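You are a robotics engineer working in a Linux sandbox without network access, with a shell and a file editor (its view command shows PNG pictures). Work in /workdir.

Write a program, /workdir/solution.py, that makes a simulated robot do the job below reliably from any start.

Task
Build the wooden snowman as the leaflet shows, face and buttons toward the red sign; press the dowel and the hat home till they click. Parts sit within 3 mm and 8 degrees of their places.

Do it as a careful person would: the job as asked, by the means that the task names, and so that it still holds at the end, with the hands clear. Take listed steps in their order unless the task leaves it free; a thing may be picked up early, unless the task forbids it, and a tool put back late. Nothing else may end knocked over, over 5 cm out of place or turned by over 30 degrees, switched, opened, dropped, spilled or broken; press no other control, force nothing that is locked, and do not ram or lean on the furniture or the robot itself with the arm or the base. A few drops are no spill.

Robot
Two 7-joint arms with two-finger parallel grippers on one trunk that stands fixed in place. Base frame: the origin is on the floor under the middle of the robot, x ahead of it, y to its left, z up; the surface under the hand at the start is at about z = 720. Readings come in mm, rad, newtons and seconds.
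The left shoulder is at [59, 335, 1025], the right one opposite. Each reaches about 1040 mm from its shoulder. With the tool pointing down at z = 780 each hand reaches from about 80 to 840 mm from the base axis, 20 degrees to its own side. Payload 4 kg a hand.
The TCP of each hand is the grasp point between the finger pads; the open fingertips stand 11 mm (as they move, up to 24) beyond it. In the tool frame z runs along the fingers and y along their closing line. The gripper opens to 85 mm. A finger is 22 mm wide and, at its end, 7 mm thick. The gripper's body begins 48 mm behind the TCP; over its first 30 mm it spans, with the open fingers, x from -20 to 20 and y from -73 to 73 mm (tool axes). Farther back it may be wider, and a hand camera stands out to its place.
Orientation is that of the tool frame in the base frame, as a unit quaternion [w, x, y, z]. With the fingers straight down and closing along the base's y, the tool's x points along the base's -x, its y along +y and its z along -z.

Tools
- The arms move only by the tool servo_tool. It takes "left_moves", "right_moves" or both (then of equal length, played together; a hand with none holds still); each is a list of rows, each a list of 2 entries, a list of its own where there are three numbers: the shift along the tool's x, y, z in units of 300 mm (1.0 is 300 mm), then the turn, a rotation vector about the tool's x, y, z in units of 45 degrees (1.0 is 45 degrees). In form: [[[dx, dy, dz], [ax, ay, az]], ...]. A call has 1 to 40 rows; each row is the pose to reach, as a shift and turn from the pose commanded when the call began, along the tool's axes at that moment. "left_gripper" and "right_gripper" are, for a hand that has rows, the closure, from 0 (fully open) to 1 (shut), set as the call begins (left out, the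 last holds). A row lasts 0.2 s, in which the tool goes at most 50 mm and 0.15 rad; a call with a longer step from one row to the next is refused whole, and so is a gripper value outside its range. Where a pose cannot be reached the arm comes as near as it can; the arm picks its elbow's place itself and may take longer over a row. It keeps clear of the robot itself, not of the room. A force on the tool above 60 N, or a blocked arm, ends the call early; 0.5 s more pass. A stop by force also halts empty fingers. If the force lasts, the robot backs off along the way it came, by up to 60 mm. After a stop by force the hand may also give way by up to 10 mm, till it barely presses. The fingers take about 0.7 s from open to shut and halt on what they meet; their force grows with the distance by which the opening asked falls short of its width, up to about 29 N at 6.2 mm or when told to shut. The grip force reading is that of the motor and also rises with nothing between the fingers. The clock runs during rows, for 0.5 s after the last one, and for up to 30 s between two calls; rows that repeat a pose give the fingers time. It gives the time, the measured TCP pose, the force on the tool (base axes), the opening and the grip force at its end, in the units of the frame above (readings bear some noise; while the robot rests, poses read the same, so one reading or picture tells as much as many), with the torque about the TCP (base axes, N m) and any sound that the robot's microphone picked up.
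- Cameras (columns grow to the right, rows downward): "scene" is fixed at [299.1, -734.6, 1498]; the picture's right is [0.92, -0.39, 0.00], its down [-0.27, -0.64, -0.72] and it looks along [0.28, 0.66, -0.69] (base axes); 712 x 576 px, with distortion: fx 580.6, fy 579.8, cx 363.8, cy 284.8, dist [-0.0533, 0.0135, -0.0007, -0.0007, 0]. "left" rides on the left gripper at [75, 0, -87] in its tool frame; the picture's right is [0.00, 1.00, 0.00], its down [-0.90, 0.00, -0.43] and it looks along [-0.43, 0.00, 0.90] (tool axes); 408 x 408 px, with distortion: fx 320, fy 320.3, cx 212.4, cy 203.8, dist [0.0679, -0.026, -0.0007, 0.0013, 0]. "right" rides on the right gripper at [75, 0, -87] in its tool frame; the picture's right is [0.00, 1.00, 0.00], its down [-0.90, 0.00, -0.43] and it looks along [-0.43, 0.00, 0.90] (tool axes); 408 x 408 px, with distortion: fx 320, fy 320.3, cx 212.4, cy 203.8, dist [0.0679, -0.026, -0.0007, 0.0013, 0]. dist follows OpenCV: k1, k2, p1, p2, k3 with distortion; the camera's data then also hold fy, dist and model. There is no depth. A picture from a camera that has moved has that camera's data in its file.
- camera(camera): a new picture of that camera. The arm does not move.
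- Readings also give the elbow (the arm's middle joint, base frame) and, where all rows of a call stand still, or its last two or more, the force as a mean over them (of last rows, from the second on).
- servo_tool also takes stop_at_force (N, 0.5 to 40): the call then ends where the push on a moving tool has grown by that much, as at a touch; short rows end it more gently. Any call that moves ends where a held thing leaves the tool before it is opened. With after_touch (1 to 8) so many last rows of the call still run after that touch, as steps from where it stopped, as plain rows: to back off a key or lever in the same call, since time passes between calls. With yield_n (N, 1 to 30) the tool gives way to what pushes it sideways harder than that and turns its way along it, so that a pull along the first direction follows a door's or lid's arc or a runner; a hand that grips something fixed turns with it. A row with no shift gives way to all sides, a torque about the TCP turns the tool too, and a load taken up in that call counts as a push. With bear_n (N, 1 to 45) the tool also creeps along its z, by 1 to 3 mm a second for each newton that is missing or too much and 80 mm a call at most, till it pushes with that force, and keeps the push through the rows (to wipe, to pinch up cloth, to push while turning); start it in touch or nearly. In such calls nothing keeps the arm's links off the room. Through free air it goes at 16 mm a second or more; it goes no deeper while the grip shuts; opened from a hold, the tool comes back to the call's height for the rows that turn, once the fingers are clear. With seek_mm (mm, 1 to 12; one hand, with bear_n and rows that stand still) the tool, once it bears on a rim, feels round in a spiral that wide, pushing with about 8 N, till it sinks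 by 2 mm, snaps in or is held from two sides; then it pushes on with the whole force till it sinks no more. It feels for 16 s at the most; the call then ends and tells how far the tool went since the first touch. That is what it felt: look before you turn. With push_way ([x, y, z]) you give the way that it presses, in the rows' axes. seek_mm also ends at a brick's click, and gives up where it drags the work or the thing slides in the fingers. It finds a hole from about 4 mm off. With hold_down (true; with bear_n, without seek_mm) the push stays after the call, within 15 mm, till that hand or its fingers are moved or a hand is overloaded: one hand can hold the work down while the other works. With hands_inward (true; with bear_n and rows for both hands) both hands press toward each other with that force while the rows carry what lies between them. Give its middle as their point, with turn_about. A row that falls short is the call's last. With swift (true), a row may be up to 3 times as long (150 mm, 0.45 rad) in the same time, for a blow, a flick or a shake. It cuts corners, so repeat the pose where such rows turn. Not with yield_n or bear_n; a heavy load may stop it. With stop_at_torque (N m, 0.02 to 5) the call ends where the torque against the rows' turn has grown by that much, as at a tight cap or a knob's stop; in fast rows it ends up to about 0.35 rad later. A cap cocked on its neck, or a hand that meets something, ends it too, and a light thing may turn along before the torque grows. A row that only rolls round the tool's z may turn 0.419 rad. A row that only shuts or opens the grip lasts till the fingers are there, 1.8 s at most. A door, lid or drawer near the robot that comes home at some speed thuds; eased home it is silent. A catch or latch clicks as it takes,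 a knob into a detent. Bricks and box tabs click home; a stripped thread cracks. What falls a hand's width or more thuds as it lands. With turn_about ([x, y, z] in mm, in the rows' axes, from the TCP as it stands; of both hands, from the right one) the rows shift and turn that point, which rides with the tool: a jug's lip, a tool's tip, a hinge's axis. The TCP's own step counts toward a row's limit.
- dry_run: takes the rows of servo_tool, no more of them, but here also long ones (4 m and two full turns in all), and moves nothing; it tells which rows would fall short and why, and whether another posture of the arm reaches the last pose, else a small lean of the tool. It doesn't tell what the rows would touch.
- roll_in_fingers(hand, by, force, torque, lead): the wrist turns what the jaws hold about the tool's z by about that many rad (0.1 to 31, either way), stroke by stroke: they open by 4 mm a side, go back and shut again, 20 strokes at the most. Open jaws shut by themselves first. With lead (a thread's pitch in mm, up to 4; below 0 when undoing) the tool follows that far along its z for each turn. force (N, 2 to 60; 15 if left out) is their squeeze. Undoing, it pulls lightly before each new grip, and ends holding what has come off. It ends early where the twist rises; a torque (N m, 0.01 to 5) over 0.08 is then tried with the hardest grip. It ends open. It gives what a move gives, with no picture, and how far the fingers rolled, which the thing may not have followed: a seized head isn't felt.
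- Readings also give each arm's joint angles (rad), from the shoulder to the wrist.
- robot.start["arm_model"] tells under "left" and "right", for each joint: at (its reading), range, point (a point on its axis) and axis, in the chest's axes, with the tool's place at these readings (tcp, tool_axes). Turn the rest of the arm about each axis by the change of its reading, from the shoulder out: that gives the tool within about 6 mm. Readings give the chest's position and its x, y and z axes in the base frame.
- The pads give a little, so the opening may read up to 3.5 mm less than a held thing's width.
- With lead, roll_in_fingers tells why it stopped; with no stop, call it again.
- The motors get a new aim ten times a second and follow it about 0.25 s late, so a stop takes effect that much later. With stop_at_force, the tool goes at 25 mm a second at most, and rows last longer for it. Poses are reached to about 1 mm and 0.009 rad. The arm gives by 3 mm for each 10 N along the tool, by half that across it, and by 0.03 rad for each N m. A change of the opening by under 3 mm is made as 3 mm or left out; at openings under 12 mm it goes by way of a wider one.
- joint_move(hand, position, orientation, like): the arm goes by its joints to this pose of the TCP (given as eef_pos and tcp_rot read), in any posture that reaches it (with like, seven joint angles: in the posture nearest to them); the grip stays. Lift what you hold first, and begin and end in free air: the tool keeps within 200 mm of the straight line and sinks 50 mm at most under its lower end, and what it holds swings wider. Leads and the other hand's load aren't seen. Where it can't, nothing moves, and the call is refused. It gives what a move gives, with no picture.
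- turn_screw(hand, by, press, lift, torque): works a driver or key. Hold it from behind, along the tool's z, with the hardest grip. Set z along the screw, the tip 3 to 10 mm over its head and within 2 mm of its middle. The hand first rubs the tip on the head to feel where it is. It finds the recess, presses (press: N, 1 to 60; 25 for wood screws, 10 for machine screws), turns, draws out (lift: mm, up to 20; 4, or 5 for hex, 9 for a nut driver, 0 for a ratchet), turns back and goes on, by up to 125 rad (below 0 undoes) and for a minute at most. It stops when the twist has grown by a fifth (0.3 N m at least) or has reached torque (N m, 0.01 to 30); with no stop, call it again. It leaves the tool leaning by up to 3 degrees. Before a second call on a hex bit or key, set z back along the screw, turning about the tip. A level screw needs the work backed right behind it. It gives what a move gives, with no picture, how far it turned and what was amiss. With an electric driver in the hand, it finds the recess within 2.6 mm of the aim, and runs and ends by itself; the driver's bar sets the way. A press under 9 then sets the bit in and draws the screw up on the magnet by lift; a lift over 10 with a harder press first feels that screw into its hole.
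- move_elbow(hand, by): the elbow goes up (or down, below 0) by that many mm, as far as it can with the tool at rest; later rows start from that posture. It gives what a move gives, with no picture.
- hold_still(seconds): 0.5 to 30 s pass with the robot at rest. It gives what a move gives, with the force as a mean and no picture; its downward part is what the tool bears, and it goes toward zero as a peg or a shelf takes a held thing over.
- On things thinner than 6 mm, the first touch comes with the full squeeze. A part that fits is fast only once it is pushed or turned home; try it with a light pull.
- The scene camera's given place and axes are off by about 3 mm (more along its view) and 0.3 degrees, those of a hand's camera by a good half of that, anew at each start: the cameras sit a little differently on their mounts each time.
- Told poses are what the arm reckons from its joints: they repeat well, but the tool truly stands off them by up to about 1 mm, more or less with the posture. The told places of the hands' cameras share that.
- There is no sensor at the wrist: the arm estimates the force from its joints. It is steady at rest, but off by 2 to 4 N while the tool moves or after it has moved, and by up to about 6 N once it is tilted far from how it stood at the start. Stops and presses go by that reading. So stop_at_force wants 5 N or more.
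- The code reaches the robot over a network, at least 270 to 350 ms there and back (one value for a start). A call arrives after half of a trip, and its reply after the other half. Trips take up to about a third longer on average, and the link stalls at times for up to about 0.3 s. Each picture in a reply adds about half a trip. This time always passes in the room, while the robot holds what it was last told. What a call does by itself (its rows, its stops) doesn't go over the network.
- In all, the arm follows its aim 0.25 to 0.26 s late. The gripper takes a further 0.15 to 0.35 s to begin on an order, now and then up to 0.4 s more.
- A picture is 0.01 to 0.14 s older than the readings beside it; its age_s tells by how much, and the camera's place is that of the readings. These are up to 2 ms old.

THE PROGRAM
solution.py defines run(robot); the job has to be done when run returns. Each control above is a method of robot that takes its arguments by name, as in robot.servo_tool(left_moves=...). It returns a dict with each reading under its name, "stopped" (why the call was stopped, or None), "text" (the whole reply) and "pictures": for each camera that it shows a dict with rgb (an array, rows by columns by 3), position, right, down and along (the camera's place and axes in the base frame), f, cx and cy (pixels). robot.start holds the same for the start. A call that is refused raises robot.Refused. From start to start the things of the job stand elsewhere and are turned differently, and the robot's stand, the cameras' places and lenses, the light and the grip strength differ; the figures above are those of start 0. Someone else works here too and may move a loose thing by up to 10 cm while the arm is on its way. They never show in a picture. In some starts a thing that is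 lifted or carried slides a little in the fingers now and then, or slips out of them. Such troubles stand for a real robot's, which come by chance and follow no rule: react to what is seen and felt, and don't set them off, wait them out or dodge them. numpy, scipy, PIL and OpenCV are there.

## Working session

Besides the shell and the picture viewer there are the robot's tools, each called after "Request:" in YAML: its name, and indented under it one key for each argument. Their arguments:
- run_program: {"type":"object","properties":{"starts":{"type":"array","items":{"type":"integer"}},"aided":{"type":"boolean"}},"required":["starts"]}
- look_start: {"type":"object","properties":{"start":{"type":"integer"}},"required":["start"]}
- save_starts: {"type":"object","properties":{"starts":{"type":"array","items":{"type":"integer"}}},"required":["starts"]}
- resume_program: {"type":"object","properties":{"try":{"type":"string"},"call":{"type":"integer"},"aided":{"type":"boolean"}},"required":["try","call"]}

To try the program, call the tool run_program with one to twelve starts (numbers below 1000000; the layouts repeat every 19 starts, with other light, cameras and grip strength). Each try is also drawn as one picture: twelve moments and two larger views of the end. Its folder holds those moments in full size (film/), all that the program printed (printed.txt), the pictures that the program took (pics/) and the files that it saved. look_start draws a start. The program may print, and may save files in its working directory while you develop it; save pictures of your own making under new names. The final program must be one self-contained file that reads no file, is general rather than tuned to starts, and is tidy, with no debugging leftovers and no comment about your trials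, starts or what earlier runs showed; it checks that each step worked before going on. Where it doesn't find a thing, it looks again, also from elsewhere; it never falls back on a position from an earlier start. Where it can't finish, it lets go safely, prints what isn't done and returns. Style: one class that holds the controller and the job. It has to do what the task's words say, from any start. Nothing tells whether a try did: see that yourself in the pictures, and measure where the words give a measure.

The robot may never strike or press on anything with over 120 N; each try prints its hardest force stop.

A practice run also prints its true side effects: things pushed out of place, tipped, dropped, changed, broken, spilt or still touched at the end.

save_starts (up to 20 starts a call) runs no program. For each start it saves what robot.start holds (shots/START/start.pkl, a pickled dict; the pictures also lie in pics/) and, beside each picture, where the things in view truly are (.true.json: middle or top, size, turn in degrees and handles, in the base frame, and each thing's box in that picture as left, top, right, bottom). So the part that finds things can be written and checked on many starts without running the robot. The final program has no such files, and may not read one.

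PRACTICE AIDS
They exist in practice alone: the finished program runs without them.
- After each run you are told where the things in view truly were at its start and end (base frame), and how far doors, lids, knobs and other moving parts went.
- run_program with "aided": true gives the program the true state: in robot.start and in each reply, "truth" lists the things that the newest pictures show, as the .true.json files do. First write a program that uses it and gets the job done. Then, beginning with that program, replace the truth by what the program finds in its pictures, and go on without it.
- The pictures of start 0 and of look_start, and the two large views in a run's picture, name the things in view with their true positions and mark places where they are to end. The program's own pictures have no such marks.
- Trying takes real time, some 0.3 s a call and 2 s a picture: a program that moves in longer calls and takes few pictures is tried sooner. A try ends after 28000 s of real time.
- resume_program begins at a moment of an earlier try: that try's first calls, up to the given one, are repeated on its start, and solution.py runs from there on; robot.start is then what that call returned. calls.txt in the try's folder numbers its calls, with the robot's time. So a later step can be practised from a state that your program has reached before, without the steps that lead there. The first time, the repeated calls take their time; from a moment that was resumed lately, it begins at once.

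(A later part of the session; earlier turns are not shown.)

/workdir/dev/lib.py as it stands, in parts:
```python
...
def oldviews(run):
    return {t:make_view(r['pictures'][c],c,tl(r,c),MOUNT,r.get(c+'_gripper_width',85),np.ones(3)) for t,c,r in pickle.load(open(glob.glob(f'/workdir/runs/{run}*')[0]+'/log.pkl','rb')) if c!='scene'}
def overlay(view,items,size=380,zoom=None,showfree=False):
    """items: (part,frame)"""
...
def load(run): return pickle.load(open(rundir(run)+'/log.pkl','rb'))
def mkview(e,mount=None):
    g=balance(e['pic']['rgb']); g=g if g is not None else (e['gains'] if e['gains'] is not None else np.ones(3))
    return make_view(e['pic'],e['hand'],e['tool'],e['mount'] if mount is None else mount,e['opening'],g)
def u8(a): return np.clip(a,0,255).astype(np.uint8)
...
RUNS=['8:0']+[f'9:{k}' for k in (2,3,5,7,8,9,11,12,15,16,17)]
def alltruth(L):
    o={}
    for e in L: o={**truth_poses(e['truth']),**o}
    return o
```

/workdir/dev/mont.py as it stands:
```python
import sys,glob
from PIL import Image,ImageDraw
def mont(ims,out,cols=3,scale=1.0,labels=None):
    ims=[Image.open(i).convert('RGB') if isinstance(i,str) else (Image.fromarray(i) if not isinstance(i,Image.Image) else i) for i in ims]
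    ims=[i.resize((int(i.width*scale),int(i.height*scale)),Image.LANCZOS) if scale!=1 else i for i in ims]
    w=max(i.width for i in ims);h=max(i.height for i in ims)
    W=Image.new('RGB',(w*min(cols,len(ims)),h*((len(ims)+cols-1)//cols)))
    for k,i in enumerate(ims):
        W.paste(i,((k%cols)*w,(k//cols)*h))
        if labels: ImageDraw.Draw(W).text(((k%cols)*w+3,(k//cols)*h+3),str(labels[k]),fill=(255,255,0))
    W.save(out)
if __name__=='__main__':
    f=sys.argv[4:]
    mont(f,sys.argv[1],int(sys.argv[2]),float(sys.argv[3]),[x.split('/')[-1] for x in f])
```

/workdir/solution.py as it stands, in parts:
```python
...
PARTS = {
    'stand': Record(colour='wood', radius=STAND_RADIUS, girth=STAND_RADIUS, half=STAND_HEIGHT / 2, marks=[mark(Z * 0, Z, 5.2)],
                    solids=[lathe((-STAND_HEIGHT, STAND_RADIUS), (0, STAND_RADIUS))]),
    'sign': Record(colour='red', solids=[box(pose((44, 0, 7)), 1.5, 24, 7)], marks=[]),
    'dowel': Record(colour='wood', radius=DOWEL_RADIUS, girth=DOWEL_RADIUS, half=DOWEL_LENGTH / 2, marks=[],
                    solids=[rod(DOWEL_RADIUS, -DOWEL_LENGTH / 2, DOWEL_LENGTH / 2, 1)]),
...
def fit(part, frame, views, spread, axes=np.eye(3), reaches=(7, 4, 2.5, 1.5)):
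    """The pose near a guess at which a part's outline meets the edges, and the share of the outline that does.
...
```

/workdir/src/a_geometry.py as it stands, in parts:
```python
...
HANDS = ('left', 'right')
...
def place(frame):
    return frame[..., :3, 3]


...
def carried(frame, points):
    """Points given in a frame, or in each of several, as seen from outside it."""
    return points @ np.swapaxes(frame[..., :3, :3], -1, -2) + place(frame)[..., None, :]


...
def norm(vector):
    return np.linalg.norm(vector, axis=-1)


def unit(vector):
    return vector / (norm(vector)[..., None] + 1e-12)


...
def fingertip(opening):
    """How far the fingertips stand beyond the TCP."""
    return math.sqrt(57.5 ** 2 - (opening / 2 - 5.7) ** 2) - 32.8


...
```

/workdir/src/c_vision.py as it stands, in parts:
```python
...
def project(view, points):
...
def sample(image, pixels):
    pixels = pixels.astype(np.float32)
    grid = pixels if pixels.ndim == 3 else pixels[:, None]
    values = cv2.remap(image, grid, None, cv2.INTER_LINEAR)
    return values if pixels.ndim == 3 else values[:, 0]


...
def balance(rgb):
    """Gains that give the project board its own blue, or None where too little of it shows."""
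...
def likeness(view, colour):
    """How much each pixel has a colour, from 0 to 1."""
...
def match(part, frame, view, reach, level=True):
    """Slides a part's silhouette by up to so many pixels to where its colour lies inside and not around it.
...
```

View /workdir/v/a.png

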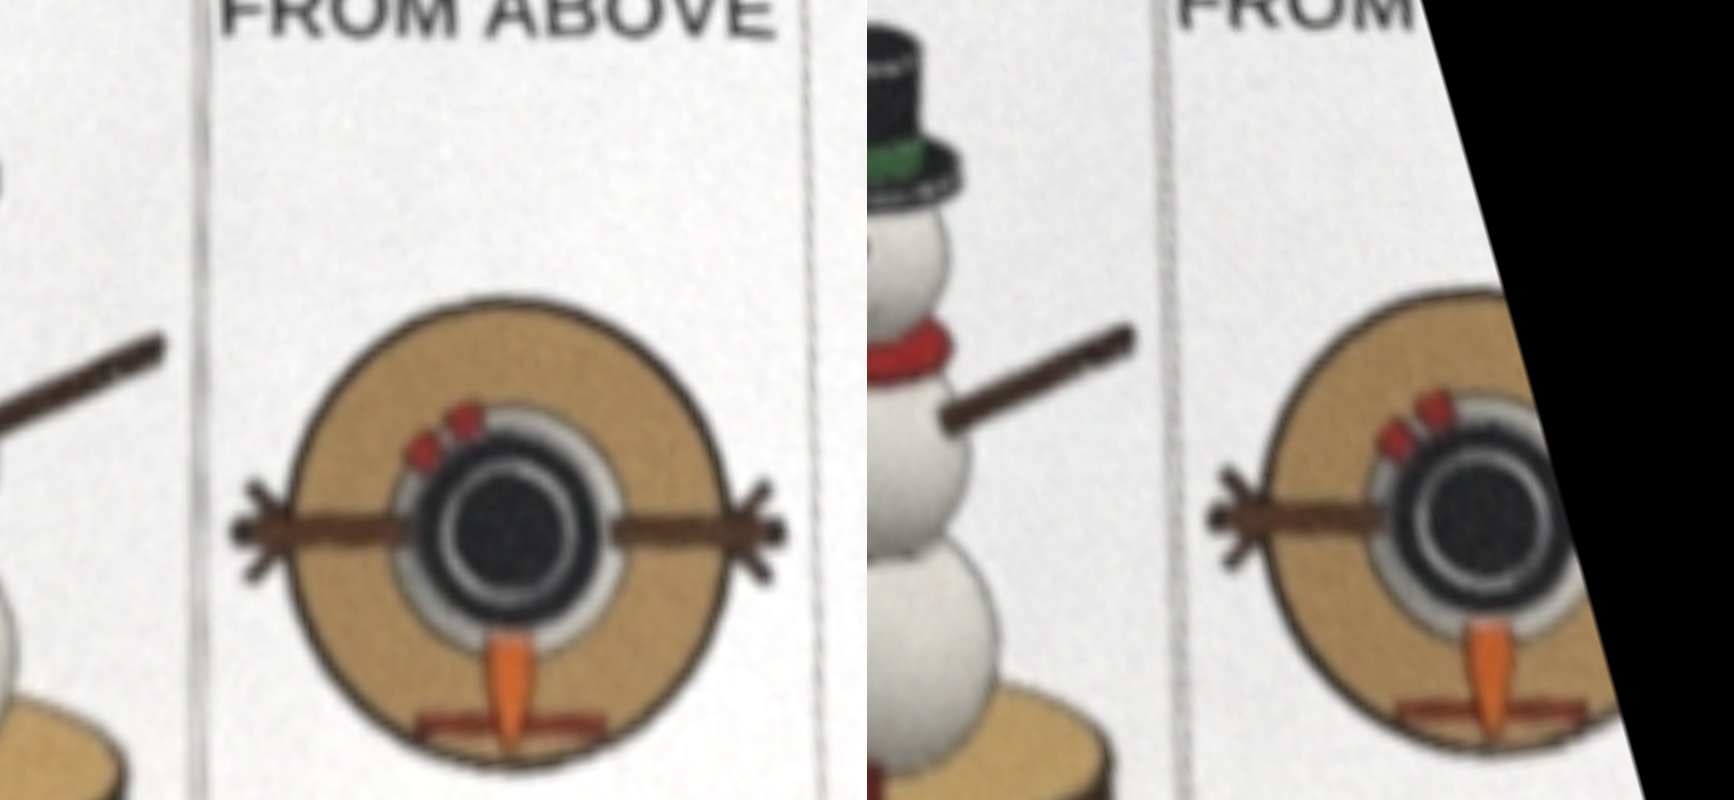

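```bash
cd /workdir && cat > dev/t_cal2.py <<'E'
exec(open('/workdir/dev/lib.py').read())
ims=[];lab=[]
for r in RUNS:
    L=load(r); W=alltruth(L)
    for h in HANDS:
        E=[e for e in L if e['tag']=='cal' and e['hand']==h]; Vs=[mkview(e) for e in E]
        F=[fit(PARTS['stand'],match(PARTS['stand'],W['stand'],v,25)[1],[v],[3,3,4,0,0,0],reaches=(12,7,4,2.5,1.5)) for v in Vs]
        al=[(place(f)-place(W['stand']))@v.camera[:3,2] for (f,s),v in zip(F,Vs)]
        # finger inner edge separation
        v=Vs[1]; tip=fingertip(E[1]['opening']); o=[]
        for sd in (1,-1):
            P=carried(v.tool,np.array([[x,sd*E[1]['opening']/2,tip] for x in np.linspace(-6,6,9)])); px=project(v,P)
            n=unit((px[-1]-px[0])[::-1]*[1,-1]); n*=np.sign(n[0])*sd
            st=np.arange(-14,14,.25); prof=np.mean([sample(w.image,px[:,None]+n*st[:,None]).mean(0) for w in Vs],0)
            g=norm(prof[4:]-prof[:-4]); o.append(st[2:-2][g.argmax()])
        print(f'{r:5s}',h[0],np.round(al,1),np.round([s for f,s in F],2),'fing',o,sum(o),E[1]['opening'],v.focal[0])
        if (r,h) in (('8:0','right'),('9:15','left')):
            for (f,s),v in zip(F,Vs): ims.append(overlay(v,[(PARTS['stand'],f)],280))
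mont(ims,'/workdir/v/a.png',6,1)
E
python dev/t_cal2.py
```

```text
8:0   l [2.9 3.7 2.6 2.9 3.2 3.2] [0.98 0.95 1.   0.99 0.98 1.  ] fing [np.float64(-5.25), np.float64(0.75)] -4.5 85.0 320.0
8:0   r [-2.5 -2.  -2.3  2.1 -2.3] [0.98 0.96 1.   0.25 1.  ] fing [np.float64(0.25), np.float64(5.75)] 6.0 85.0 320.0
9:2   l [4.5 5.1 3.6 4.2 4.5 4.5] [0.98 0.96 1.   1.   0.98 0.99] fing [np.float64(-2.0), np.float64(-6.25)] -8.25 85.0 320.0
9:2   r [-0.3  0.4 -0.6 -0.2  0.2] [0.98 0.95 1.   1.   0.99] fing [np.float64(-4.25), np.float64(6.25)] 2.0 85.0 320.0
9:3   l [-1.4 -1.2 -1.1 -1.1 -1.6 -1.4] [0.98 0.95 1.   0.99 0.98 0.99] fing [np.float64(7.5), np.float64(-0.5)] 7.0 85.0 320.0
9:3   r [-1.5 -0.4 -0.7 -0.5 -0.6 -0.7] [0.98 0.95 1.   1.   0.98 1.  ] fing [np.float64(3.25), np.float64(-0.25)] 3.0 85.0 320.0
9:5   l [ 0.4  0.6 -0.7 -1.3 -0.4 -0.2] [0.98 0.96 1.   0.99 0.98 1.  ] fing [np.float64(-4.5), np.float64(6.5)] 2.0 85.0 320.0
9:5   r [1.1 1.5 0.7 0.6 1. ] [0.98 0.95 1.   1.   1.  ] fing [np.float64(-1.75), np.float64(0.75)] -1.0 85.0 320.0
9:7   l [-0.4  0.3  0.3  0.1 -0.   0.5] [0.98 0.96 0.99 1.   0.98 1.  ] fing [np.float64(-0.75), np.float64(0.75)] 0.0 85.0 320.0
9:7   r [-1.3 -3.2 -1.4 -2.3 -4.6 -1.7] [0.98 0.65 1.   1.   0.56 1.  ] fing [np.float64(3.5), np.float64(0.75)] 4.25 85.0 320.0
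9:8   l [-2.3 -2.1 -1.9 -1.5 -2.1 -2.9] [0.98 0.95 1.   0.99 0.98 1.  ] fing [np.float64(7.25), np.float64(-1.75)] 5.5 85.0 320.0
9:8   r [2.9 4.  1.9 2.2 2.8] [0.98 0.96 1.   1.   1.  ] fing [np.float64(-4.0), np.float64(0.5)] -3.5 85.0 320.0
9:9   l [-0.2  0.3 -0.4 -0.3 -0.3 -0.2] [0.98 0.96 1.   0.99 0.98 1.  ] fing [np.float64(-3.75), np.float64(4.25)] 0.5 85.0 320.0
9:9   r [ 0.1  0.4 -0.6 -0.6 -0.6] [0.98 0.96 1.   1.   1.  ] fing [np.float64(4.5), np.float64(-0.75)] 3.75 85.0 320.0
9:11  l [-1.6 -1.5 -1.6 -1.9 -1.9 -2.1] [0.98 0.96 1.   0.99 0.98 1.  ] fing [np.float64(-0.25), np.float64(6.0)] 5.75 85.0 320.0
9:11  r [-0.6 -0.8 -1.5 -1.7 -1.1] [0.98 0.96 1.   1.   1.  ] fing [np.float64(1.0), np.float64(3.5)] 4.5 85.0 320.0
9:12  l [-1.3 -1.1 -1.4 -1.9 -1.6 -1.5] [0.98 0.96 1.   0.98 0.97 0.99] fing [np.float64(2.5), np.float64(2.0)] 4.5 85.0 320.0
9:12  r [-0.4 -0.2 -0.5 -0.2 -0. ] [0.98 0.96 1.   1.   1.  ] fing [np.float64(1.25), np.float64(-0.25)] 1.0 85.0 320.0
9:15  l [-2.9 -3.1 16.6  3.1  5.7 -3.8] [0.98 0.96 0.42 0.32 0.4  1.  ] fing [np.float64(-2.0), np.float64(12.0)] 10.0 85.0 320.0
9:15  r [1.7 2.1 0.9 1.1 1.4 1.5] [0.98 0.95 1.   1.   0.99 0.99] fing [np.float64(-6.0), np.float64(4.0)] -2.0 85.0 320.0
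9:16  l [-2.  -1.9 -1.7 -1.6 -2.5 -1.8] [0.98 0.96 1.   0.99 0.98 0.99] fing [np.float64(9.25), np.float64(-2.5)] 6.75 85.0 320.0
9:16  r [0.3 1.  0.  0.5 0.5] [0.98 0.95 1.   1.   1.  ] fing [np.float64(-5.5), np.float64(5.25)] -0.25 85.0 320.0
9:17  l [1.  1.5 0.8 1.  1.  1.1] [0.98 0.95 1.   0.99 0.98 1.  ] fing [np.float64(0.25), np.float64(1.25)] 1.5 85.0 320.0
9:17  r [-1.4 -1.4 -1.5 -1.9 -1.4] [0.98 0.95 1.   1.   1.  ] fing [np.float64(5.75), np.float64(0.0)] 5.75 85.0 320.0
```

View /workdir/v/a.png

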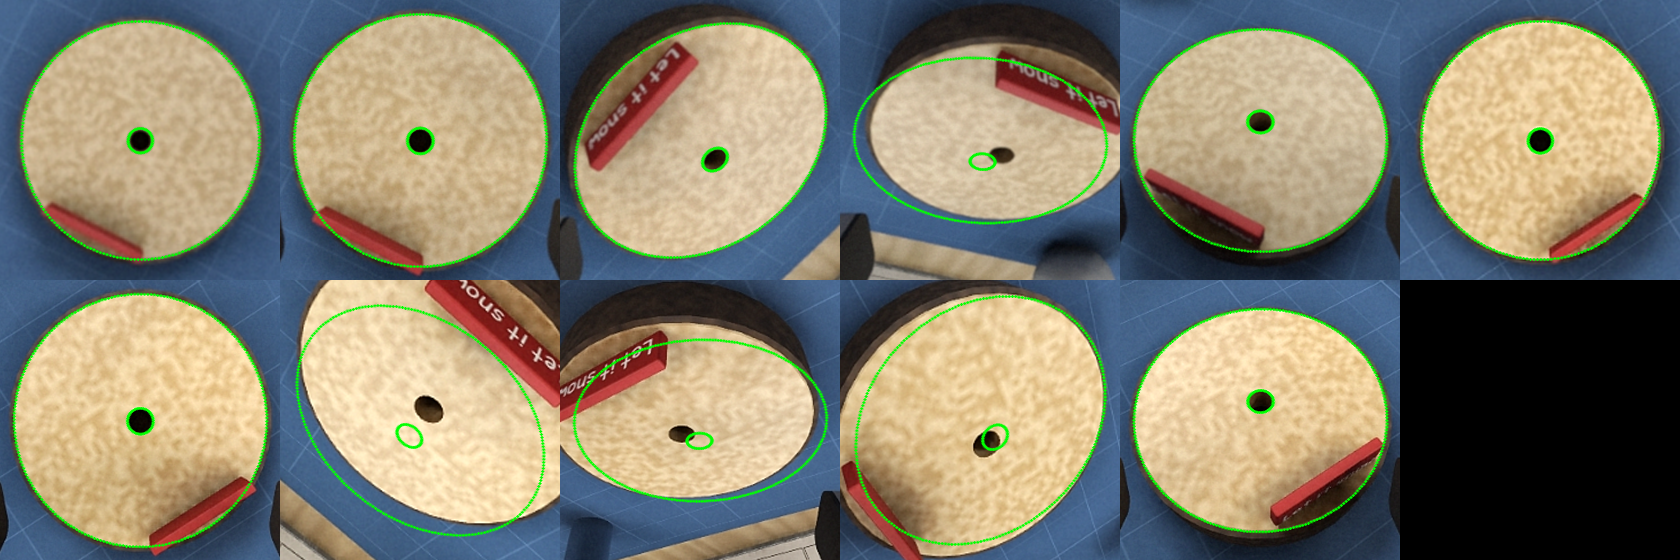

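```bash
cd /workdir && python - <<'E'
exec(open('/workdir/dev/lib.py').read())
ims=[]
for r,h,k in (('8:0','right',3),('9:15','left',2),('9:15','left',3),('9:7','right',1),('9:7','right',4)):
    L=load(r); W=alltruth(L); e=[e for e in L if e['tag']=='cal' and e['hand']==h][k]; v=mkview(e)
    print(balance(e['pic']['rgb']), sample(v.image,project(v,carried(W['stand'],np.array([[-20,0,10.],[0,20,10],[0,-20,10]])))).round().tolist())
    ims.append(np.vstack([u8(v.image),u8(np.dstack([likeness(v,'wood')]*3)*255)]))
mont(ims,'/workdir/v/a.png',5,.7)
E
```

```text
[1.04 1.03 1.  ] [[211.0, 189.0, 158.0], [221.0, 207.0, 177.0], [208.0, 188.0, 152.0]]
[1.31 1.34 1.32] [[248.0, 222.0, 180.0], [250.0, 223.0, 183.0], [261.0, 234.0, 192.0]]
[1.13 1.15 1.15] [[222.0, 192.0, 148.0], [232.0, 204.0, 159.0], [228.0, 205.0, 166.0]]
[0.9  0.95 0.99] [[210.0, 193.0, 163.0], [213.0, 194.0, 162.0], [194.0, 173.0, 136.0]]
[0.81 0.86 0.91] [[205.0, 193.0, 166.0], [194.0, 175.0, 143.0], [203.0, 187.0, 158.0]]
```

View /workdir/v/a.png

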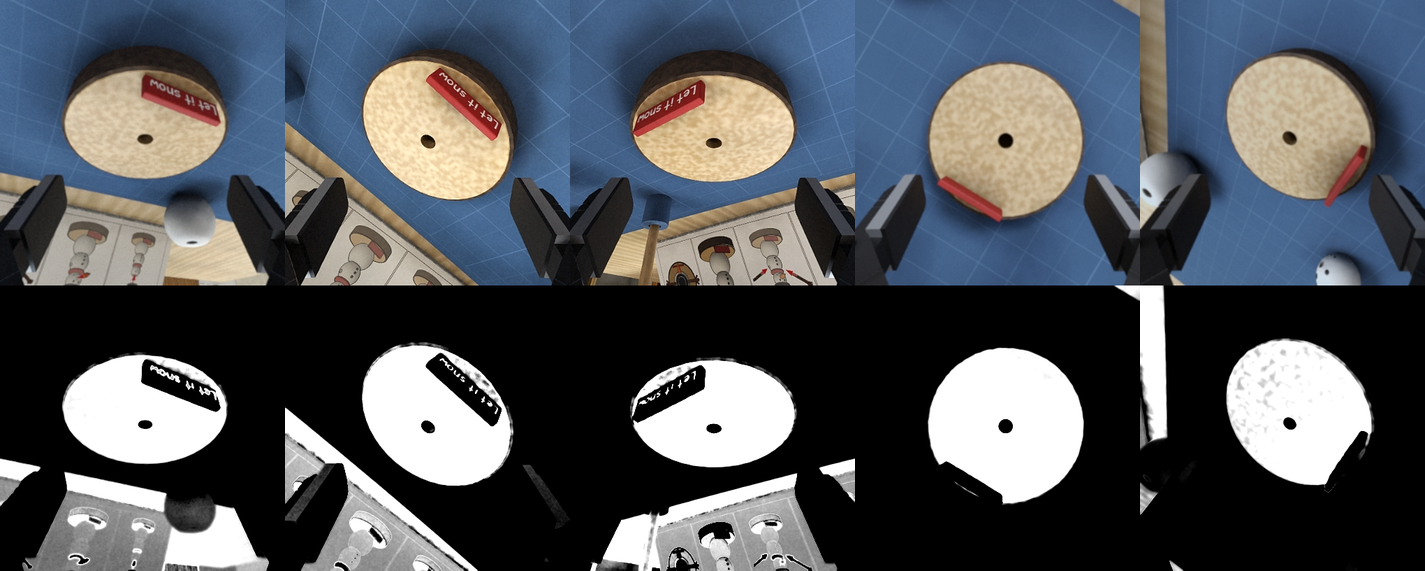

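```bash
cd /workdir && python - <<'E'
exec(open('/workdir/dev/lib.py').read())
for r,h,k in (('8:0','right',3),('9:15','left',2),('9:15','left',3),('9:7','right',1),('9:7','right',4)):
    L=load(r); W=alltruth(L); e=[e for e in L if e['tag']=='cal' and e['hand']==h][k]; v=mkview(e)
    s,F=match(PARTS['stand'],W['stand'],v,25)
    print(s,place(F)-place(W['stand']),[(place(f)-place(W['stand']),round(q,2)) for f,q in [fit(PARTS['stand'],F,[v],[3,3,4,0,0,0],reaches=R) for R in ((12,),(12,7),(12,7,4,2.5,1.5))]])
E
```

```text
0.49138912558555603 [ 8.19 -9.7   0.  ] [(array([ 4.57, -9.76,  1.41]), np.float64(0.1)), (array([ 4.71, -9.05,  0.28]), np.float64(0.21)), (array([ 6.07, -8.6 , -1.46]), np.float64(0.25))]
0.4931483268737793 [22.18 -1.87  0.  ] [(array([20.59, -1.42, -0.42]), np.float64(0.12)), (array([20.38, -1.27, -1.3 ]), np.float64(0.17)), (array([21.3 , -1.08, -3.72]), np.float64(0.42))]
0.5184597373008728 [8.48 3.47 0.  ] [(array([ 6.96,  2.  , -1.18]), np.float64(0.14)), (array([ 5.83,  1.72, -0.73]), np.float64(0.14)), (array([ 5.53,  1.58, -0.25]), np.float64(0.32))]
0.7411761283874512 [ 3.6  -0.16  0.  ] [(array([ 2.41, -0.18,  2.48]), np.float64(0.42)), (array([ 2.36, -0.31,  2.66]), np.float64(0.43)), (array([ 2.74, -0.42,  3.16]), np.float64(0.65))]
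0.6315867304801941 [ 1.68 -5.9   0.  ] [(array([ 0.24, -5.33,  1.55]), np.float64(0.4)), (array([ 0.13, -5.38,  1.99]), np.float64(0.43)), (array([ 0.29, -5.76,  1.54]), np.float64(0.56))]
```

```bash
cd /workdir && python - <<'E'
exec(open('/workdir/dev/lib.py').read())
for r,h,k in (('8:0','right',3),('9:15','left',2),('9:15','left',3),('9:7','right',1),('9:7','right',4),('9:7','right',2)):
    L=load(r); W=alltruth(L); e=[e for e in L if e['tag']=='cal' and e['hand']==h][k]; v=mkview(e)
    px=project(v,carried(W['stand'],PARTS['stand'].solids[0]))
    a=np.zeros((408,408),np.float32); H=cv2.convexHull((px*16).astype(np.int32)); cv2.fillConvexPoly(a,H,1,shift=4)
    b=np.zeros((408,408),np.float32); cv2.fillPoly(b,[H],1,shift=4)
    print(a.sum(),b.sum(),cv2.contourArea(H)/256,(likeness(v,'wood')*b).sum()/b.sum(), match(PARTS['stand'],W['stand'],v,2)[0], (v.free*b).sum()/b.sum())
E
```

```text
26430.0 26407.0 26131.18359375 0.822846 0.40204113721847534 1.0
30228.0 30213.0 29936.412109375 0.85952836 0.4478585124015808 1.0
26079.0 26083.0 25794.48828125 0.8575333 0.48833757638931274 1.0
37172.0 37166.0 36845.287109375 0.9294982 0.6697764992713928 1.0
31347.0 31348.0 31019.830078125 0.8963019 0.5171163082122803 1.0
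30342.0 30290.0 30081.171875 0.76046526 0.5813499689102173 1.0
```

```bash
cd /workdir && python - <<'E'
exec(open('/workdir/dev/lib.py').read())
L=load('8:0'); W=alltruth(L); e=[e for e in L if e['tag']=='cal' and e['hand']=='right'][3]; v=mkview(e)
px=project(v,carried(W['stand'],PARTS['stand'].solids[0]))
a=np.zeros((408,408),np.float32); H=cv2.convexHull((px*16).astype(np.int32)); cv2.fillConvexPoly(a,H,1,shift=4)
ar=cv2.dilate(a,cv2.getStructuringElement(cv2.MORPH_ELLIPSE,(19,19)))-a
w=likeness(v,'wood'); print(w.dtype,(w*ar).sum()/ar.sum(), W['stand'])
mont([u8(np.dstack([w,ar,a*.3])*255),overlay(v,[(PARTS['stand'],W['stand'])],408)],'/workdir/v/a.png',2,1)
E
```

```text
float32 0.42570406 [[ -1.   0.   0. 595.]
 [ -0.  -1.   0. -65.]
 [  0.   0.   1. 736.]
 [  0.   0.   0.   1.]]
```

View /workdir/v/a.png

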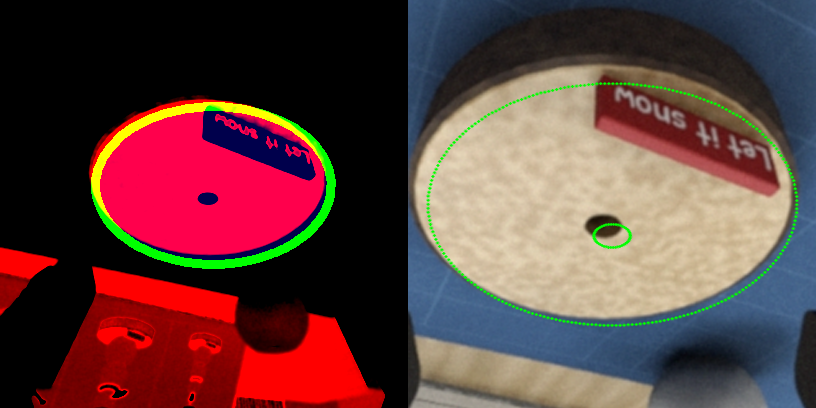

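```bash
cd /workdir && python - <<'E'
exec(open('/workdir/dev/lib.py').read())
V={**{'3'+k:v for k,v in oldviews('003').items()},**oldviews('007')}
print(list(V))
def crop(v,at,r,size=400):
    c=project(v,np.array(at,float)); z=size/(2*r*v.focal[0]/norm(np.array(at)-place(v.camera)))
    return cv2.warpAffine(u8(v.image*1.2),np.array([[z,0,size/2-z*c[0]],[0,z,size/2-z*c[1]]]),(size,size),flags=cv2.INTER_CUBIC)
ims=[];lab=[]
for k in V:
    if 'nose' in k: ims.append(crop(V[k],(535,205,738),32)); lab.append(k)
    if 'twig' in k:
        p=min([(525,-397,738),(515,297,738)],key=lambda p:norm(np.array(p)-place(V[k].camera))); ims.append(crop(V[k],p,45)); lab.append(k)
mont(ims,'/workdir/v/a.png',4,1,lab)
E
```

```text
['3stand', '3stand2', '3bb', '3bb2', '3bb3', '3bb4', '3brim', '3crown', '3twig', '3twig2', '3dowel', '3head', '3head2', '3head3', '3head4', '3nose', '3nose2', '3scarf', '3scarf2', '3ltwig', '3large', 'bb_a', 'bb_b', 'bb_c', 'bb_d', 'bb_e', 'crown', 'brim', 'stand', 'stand2', 'head_a', 'head_b', 'head_c', 'nose_a', 'nose_b', 'nose_c', 'twig_b', 'scarf_a', 'scarf_b', 'large', 'large_b']
```

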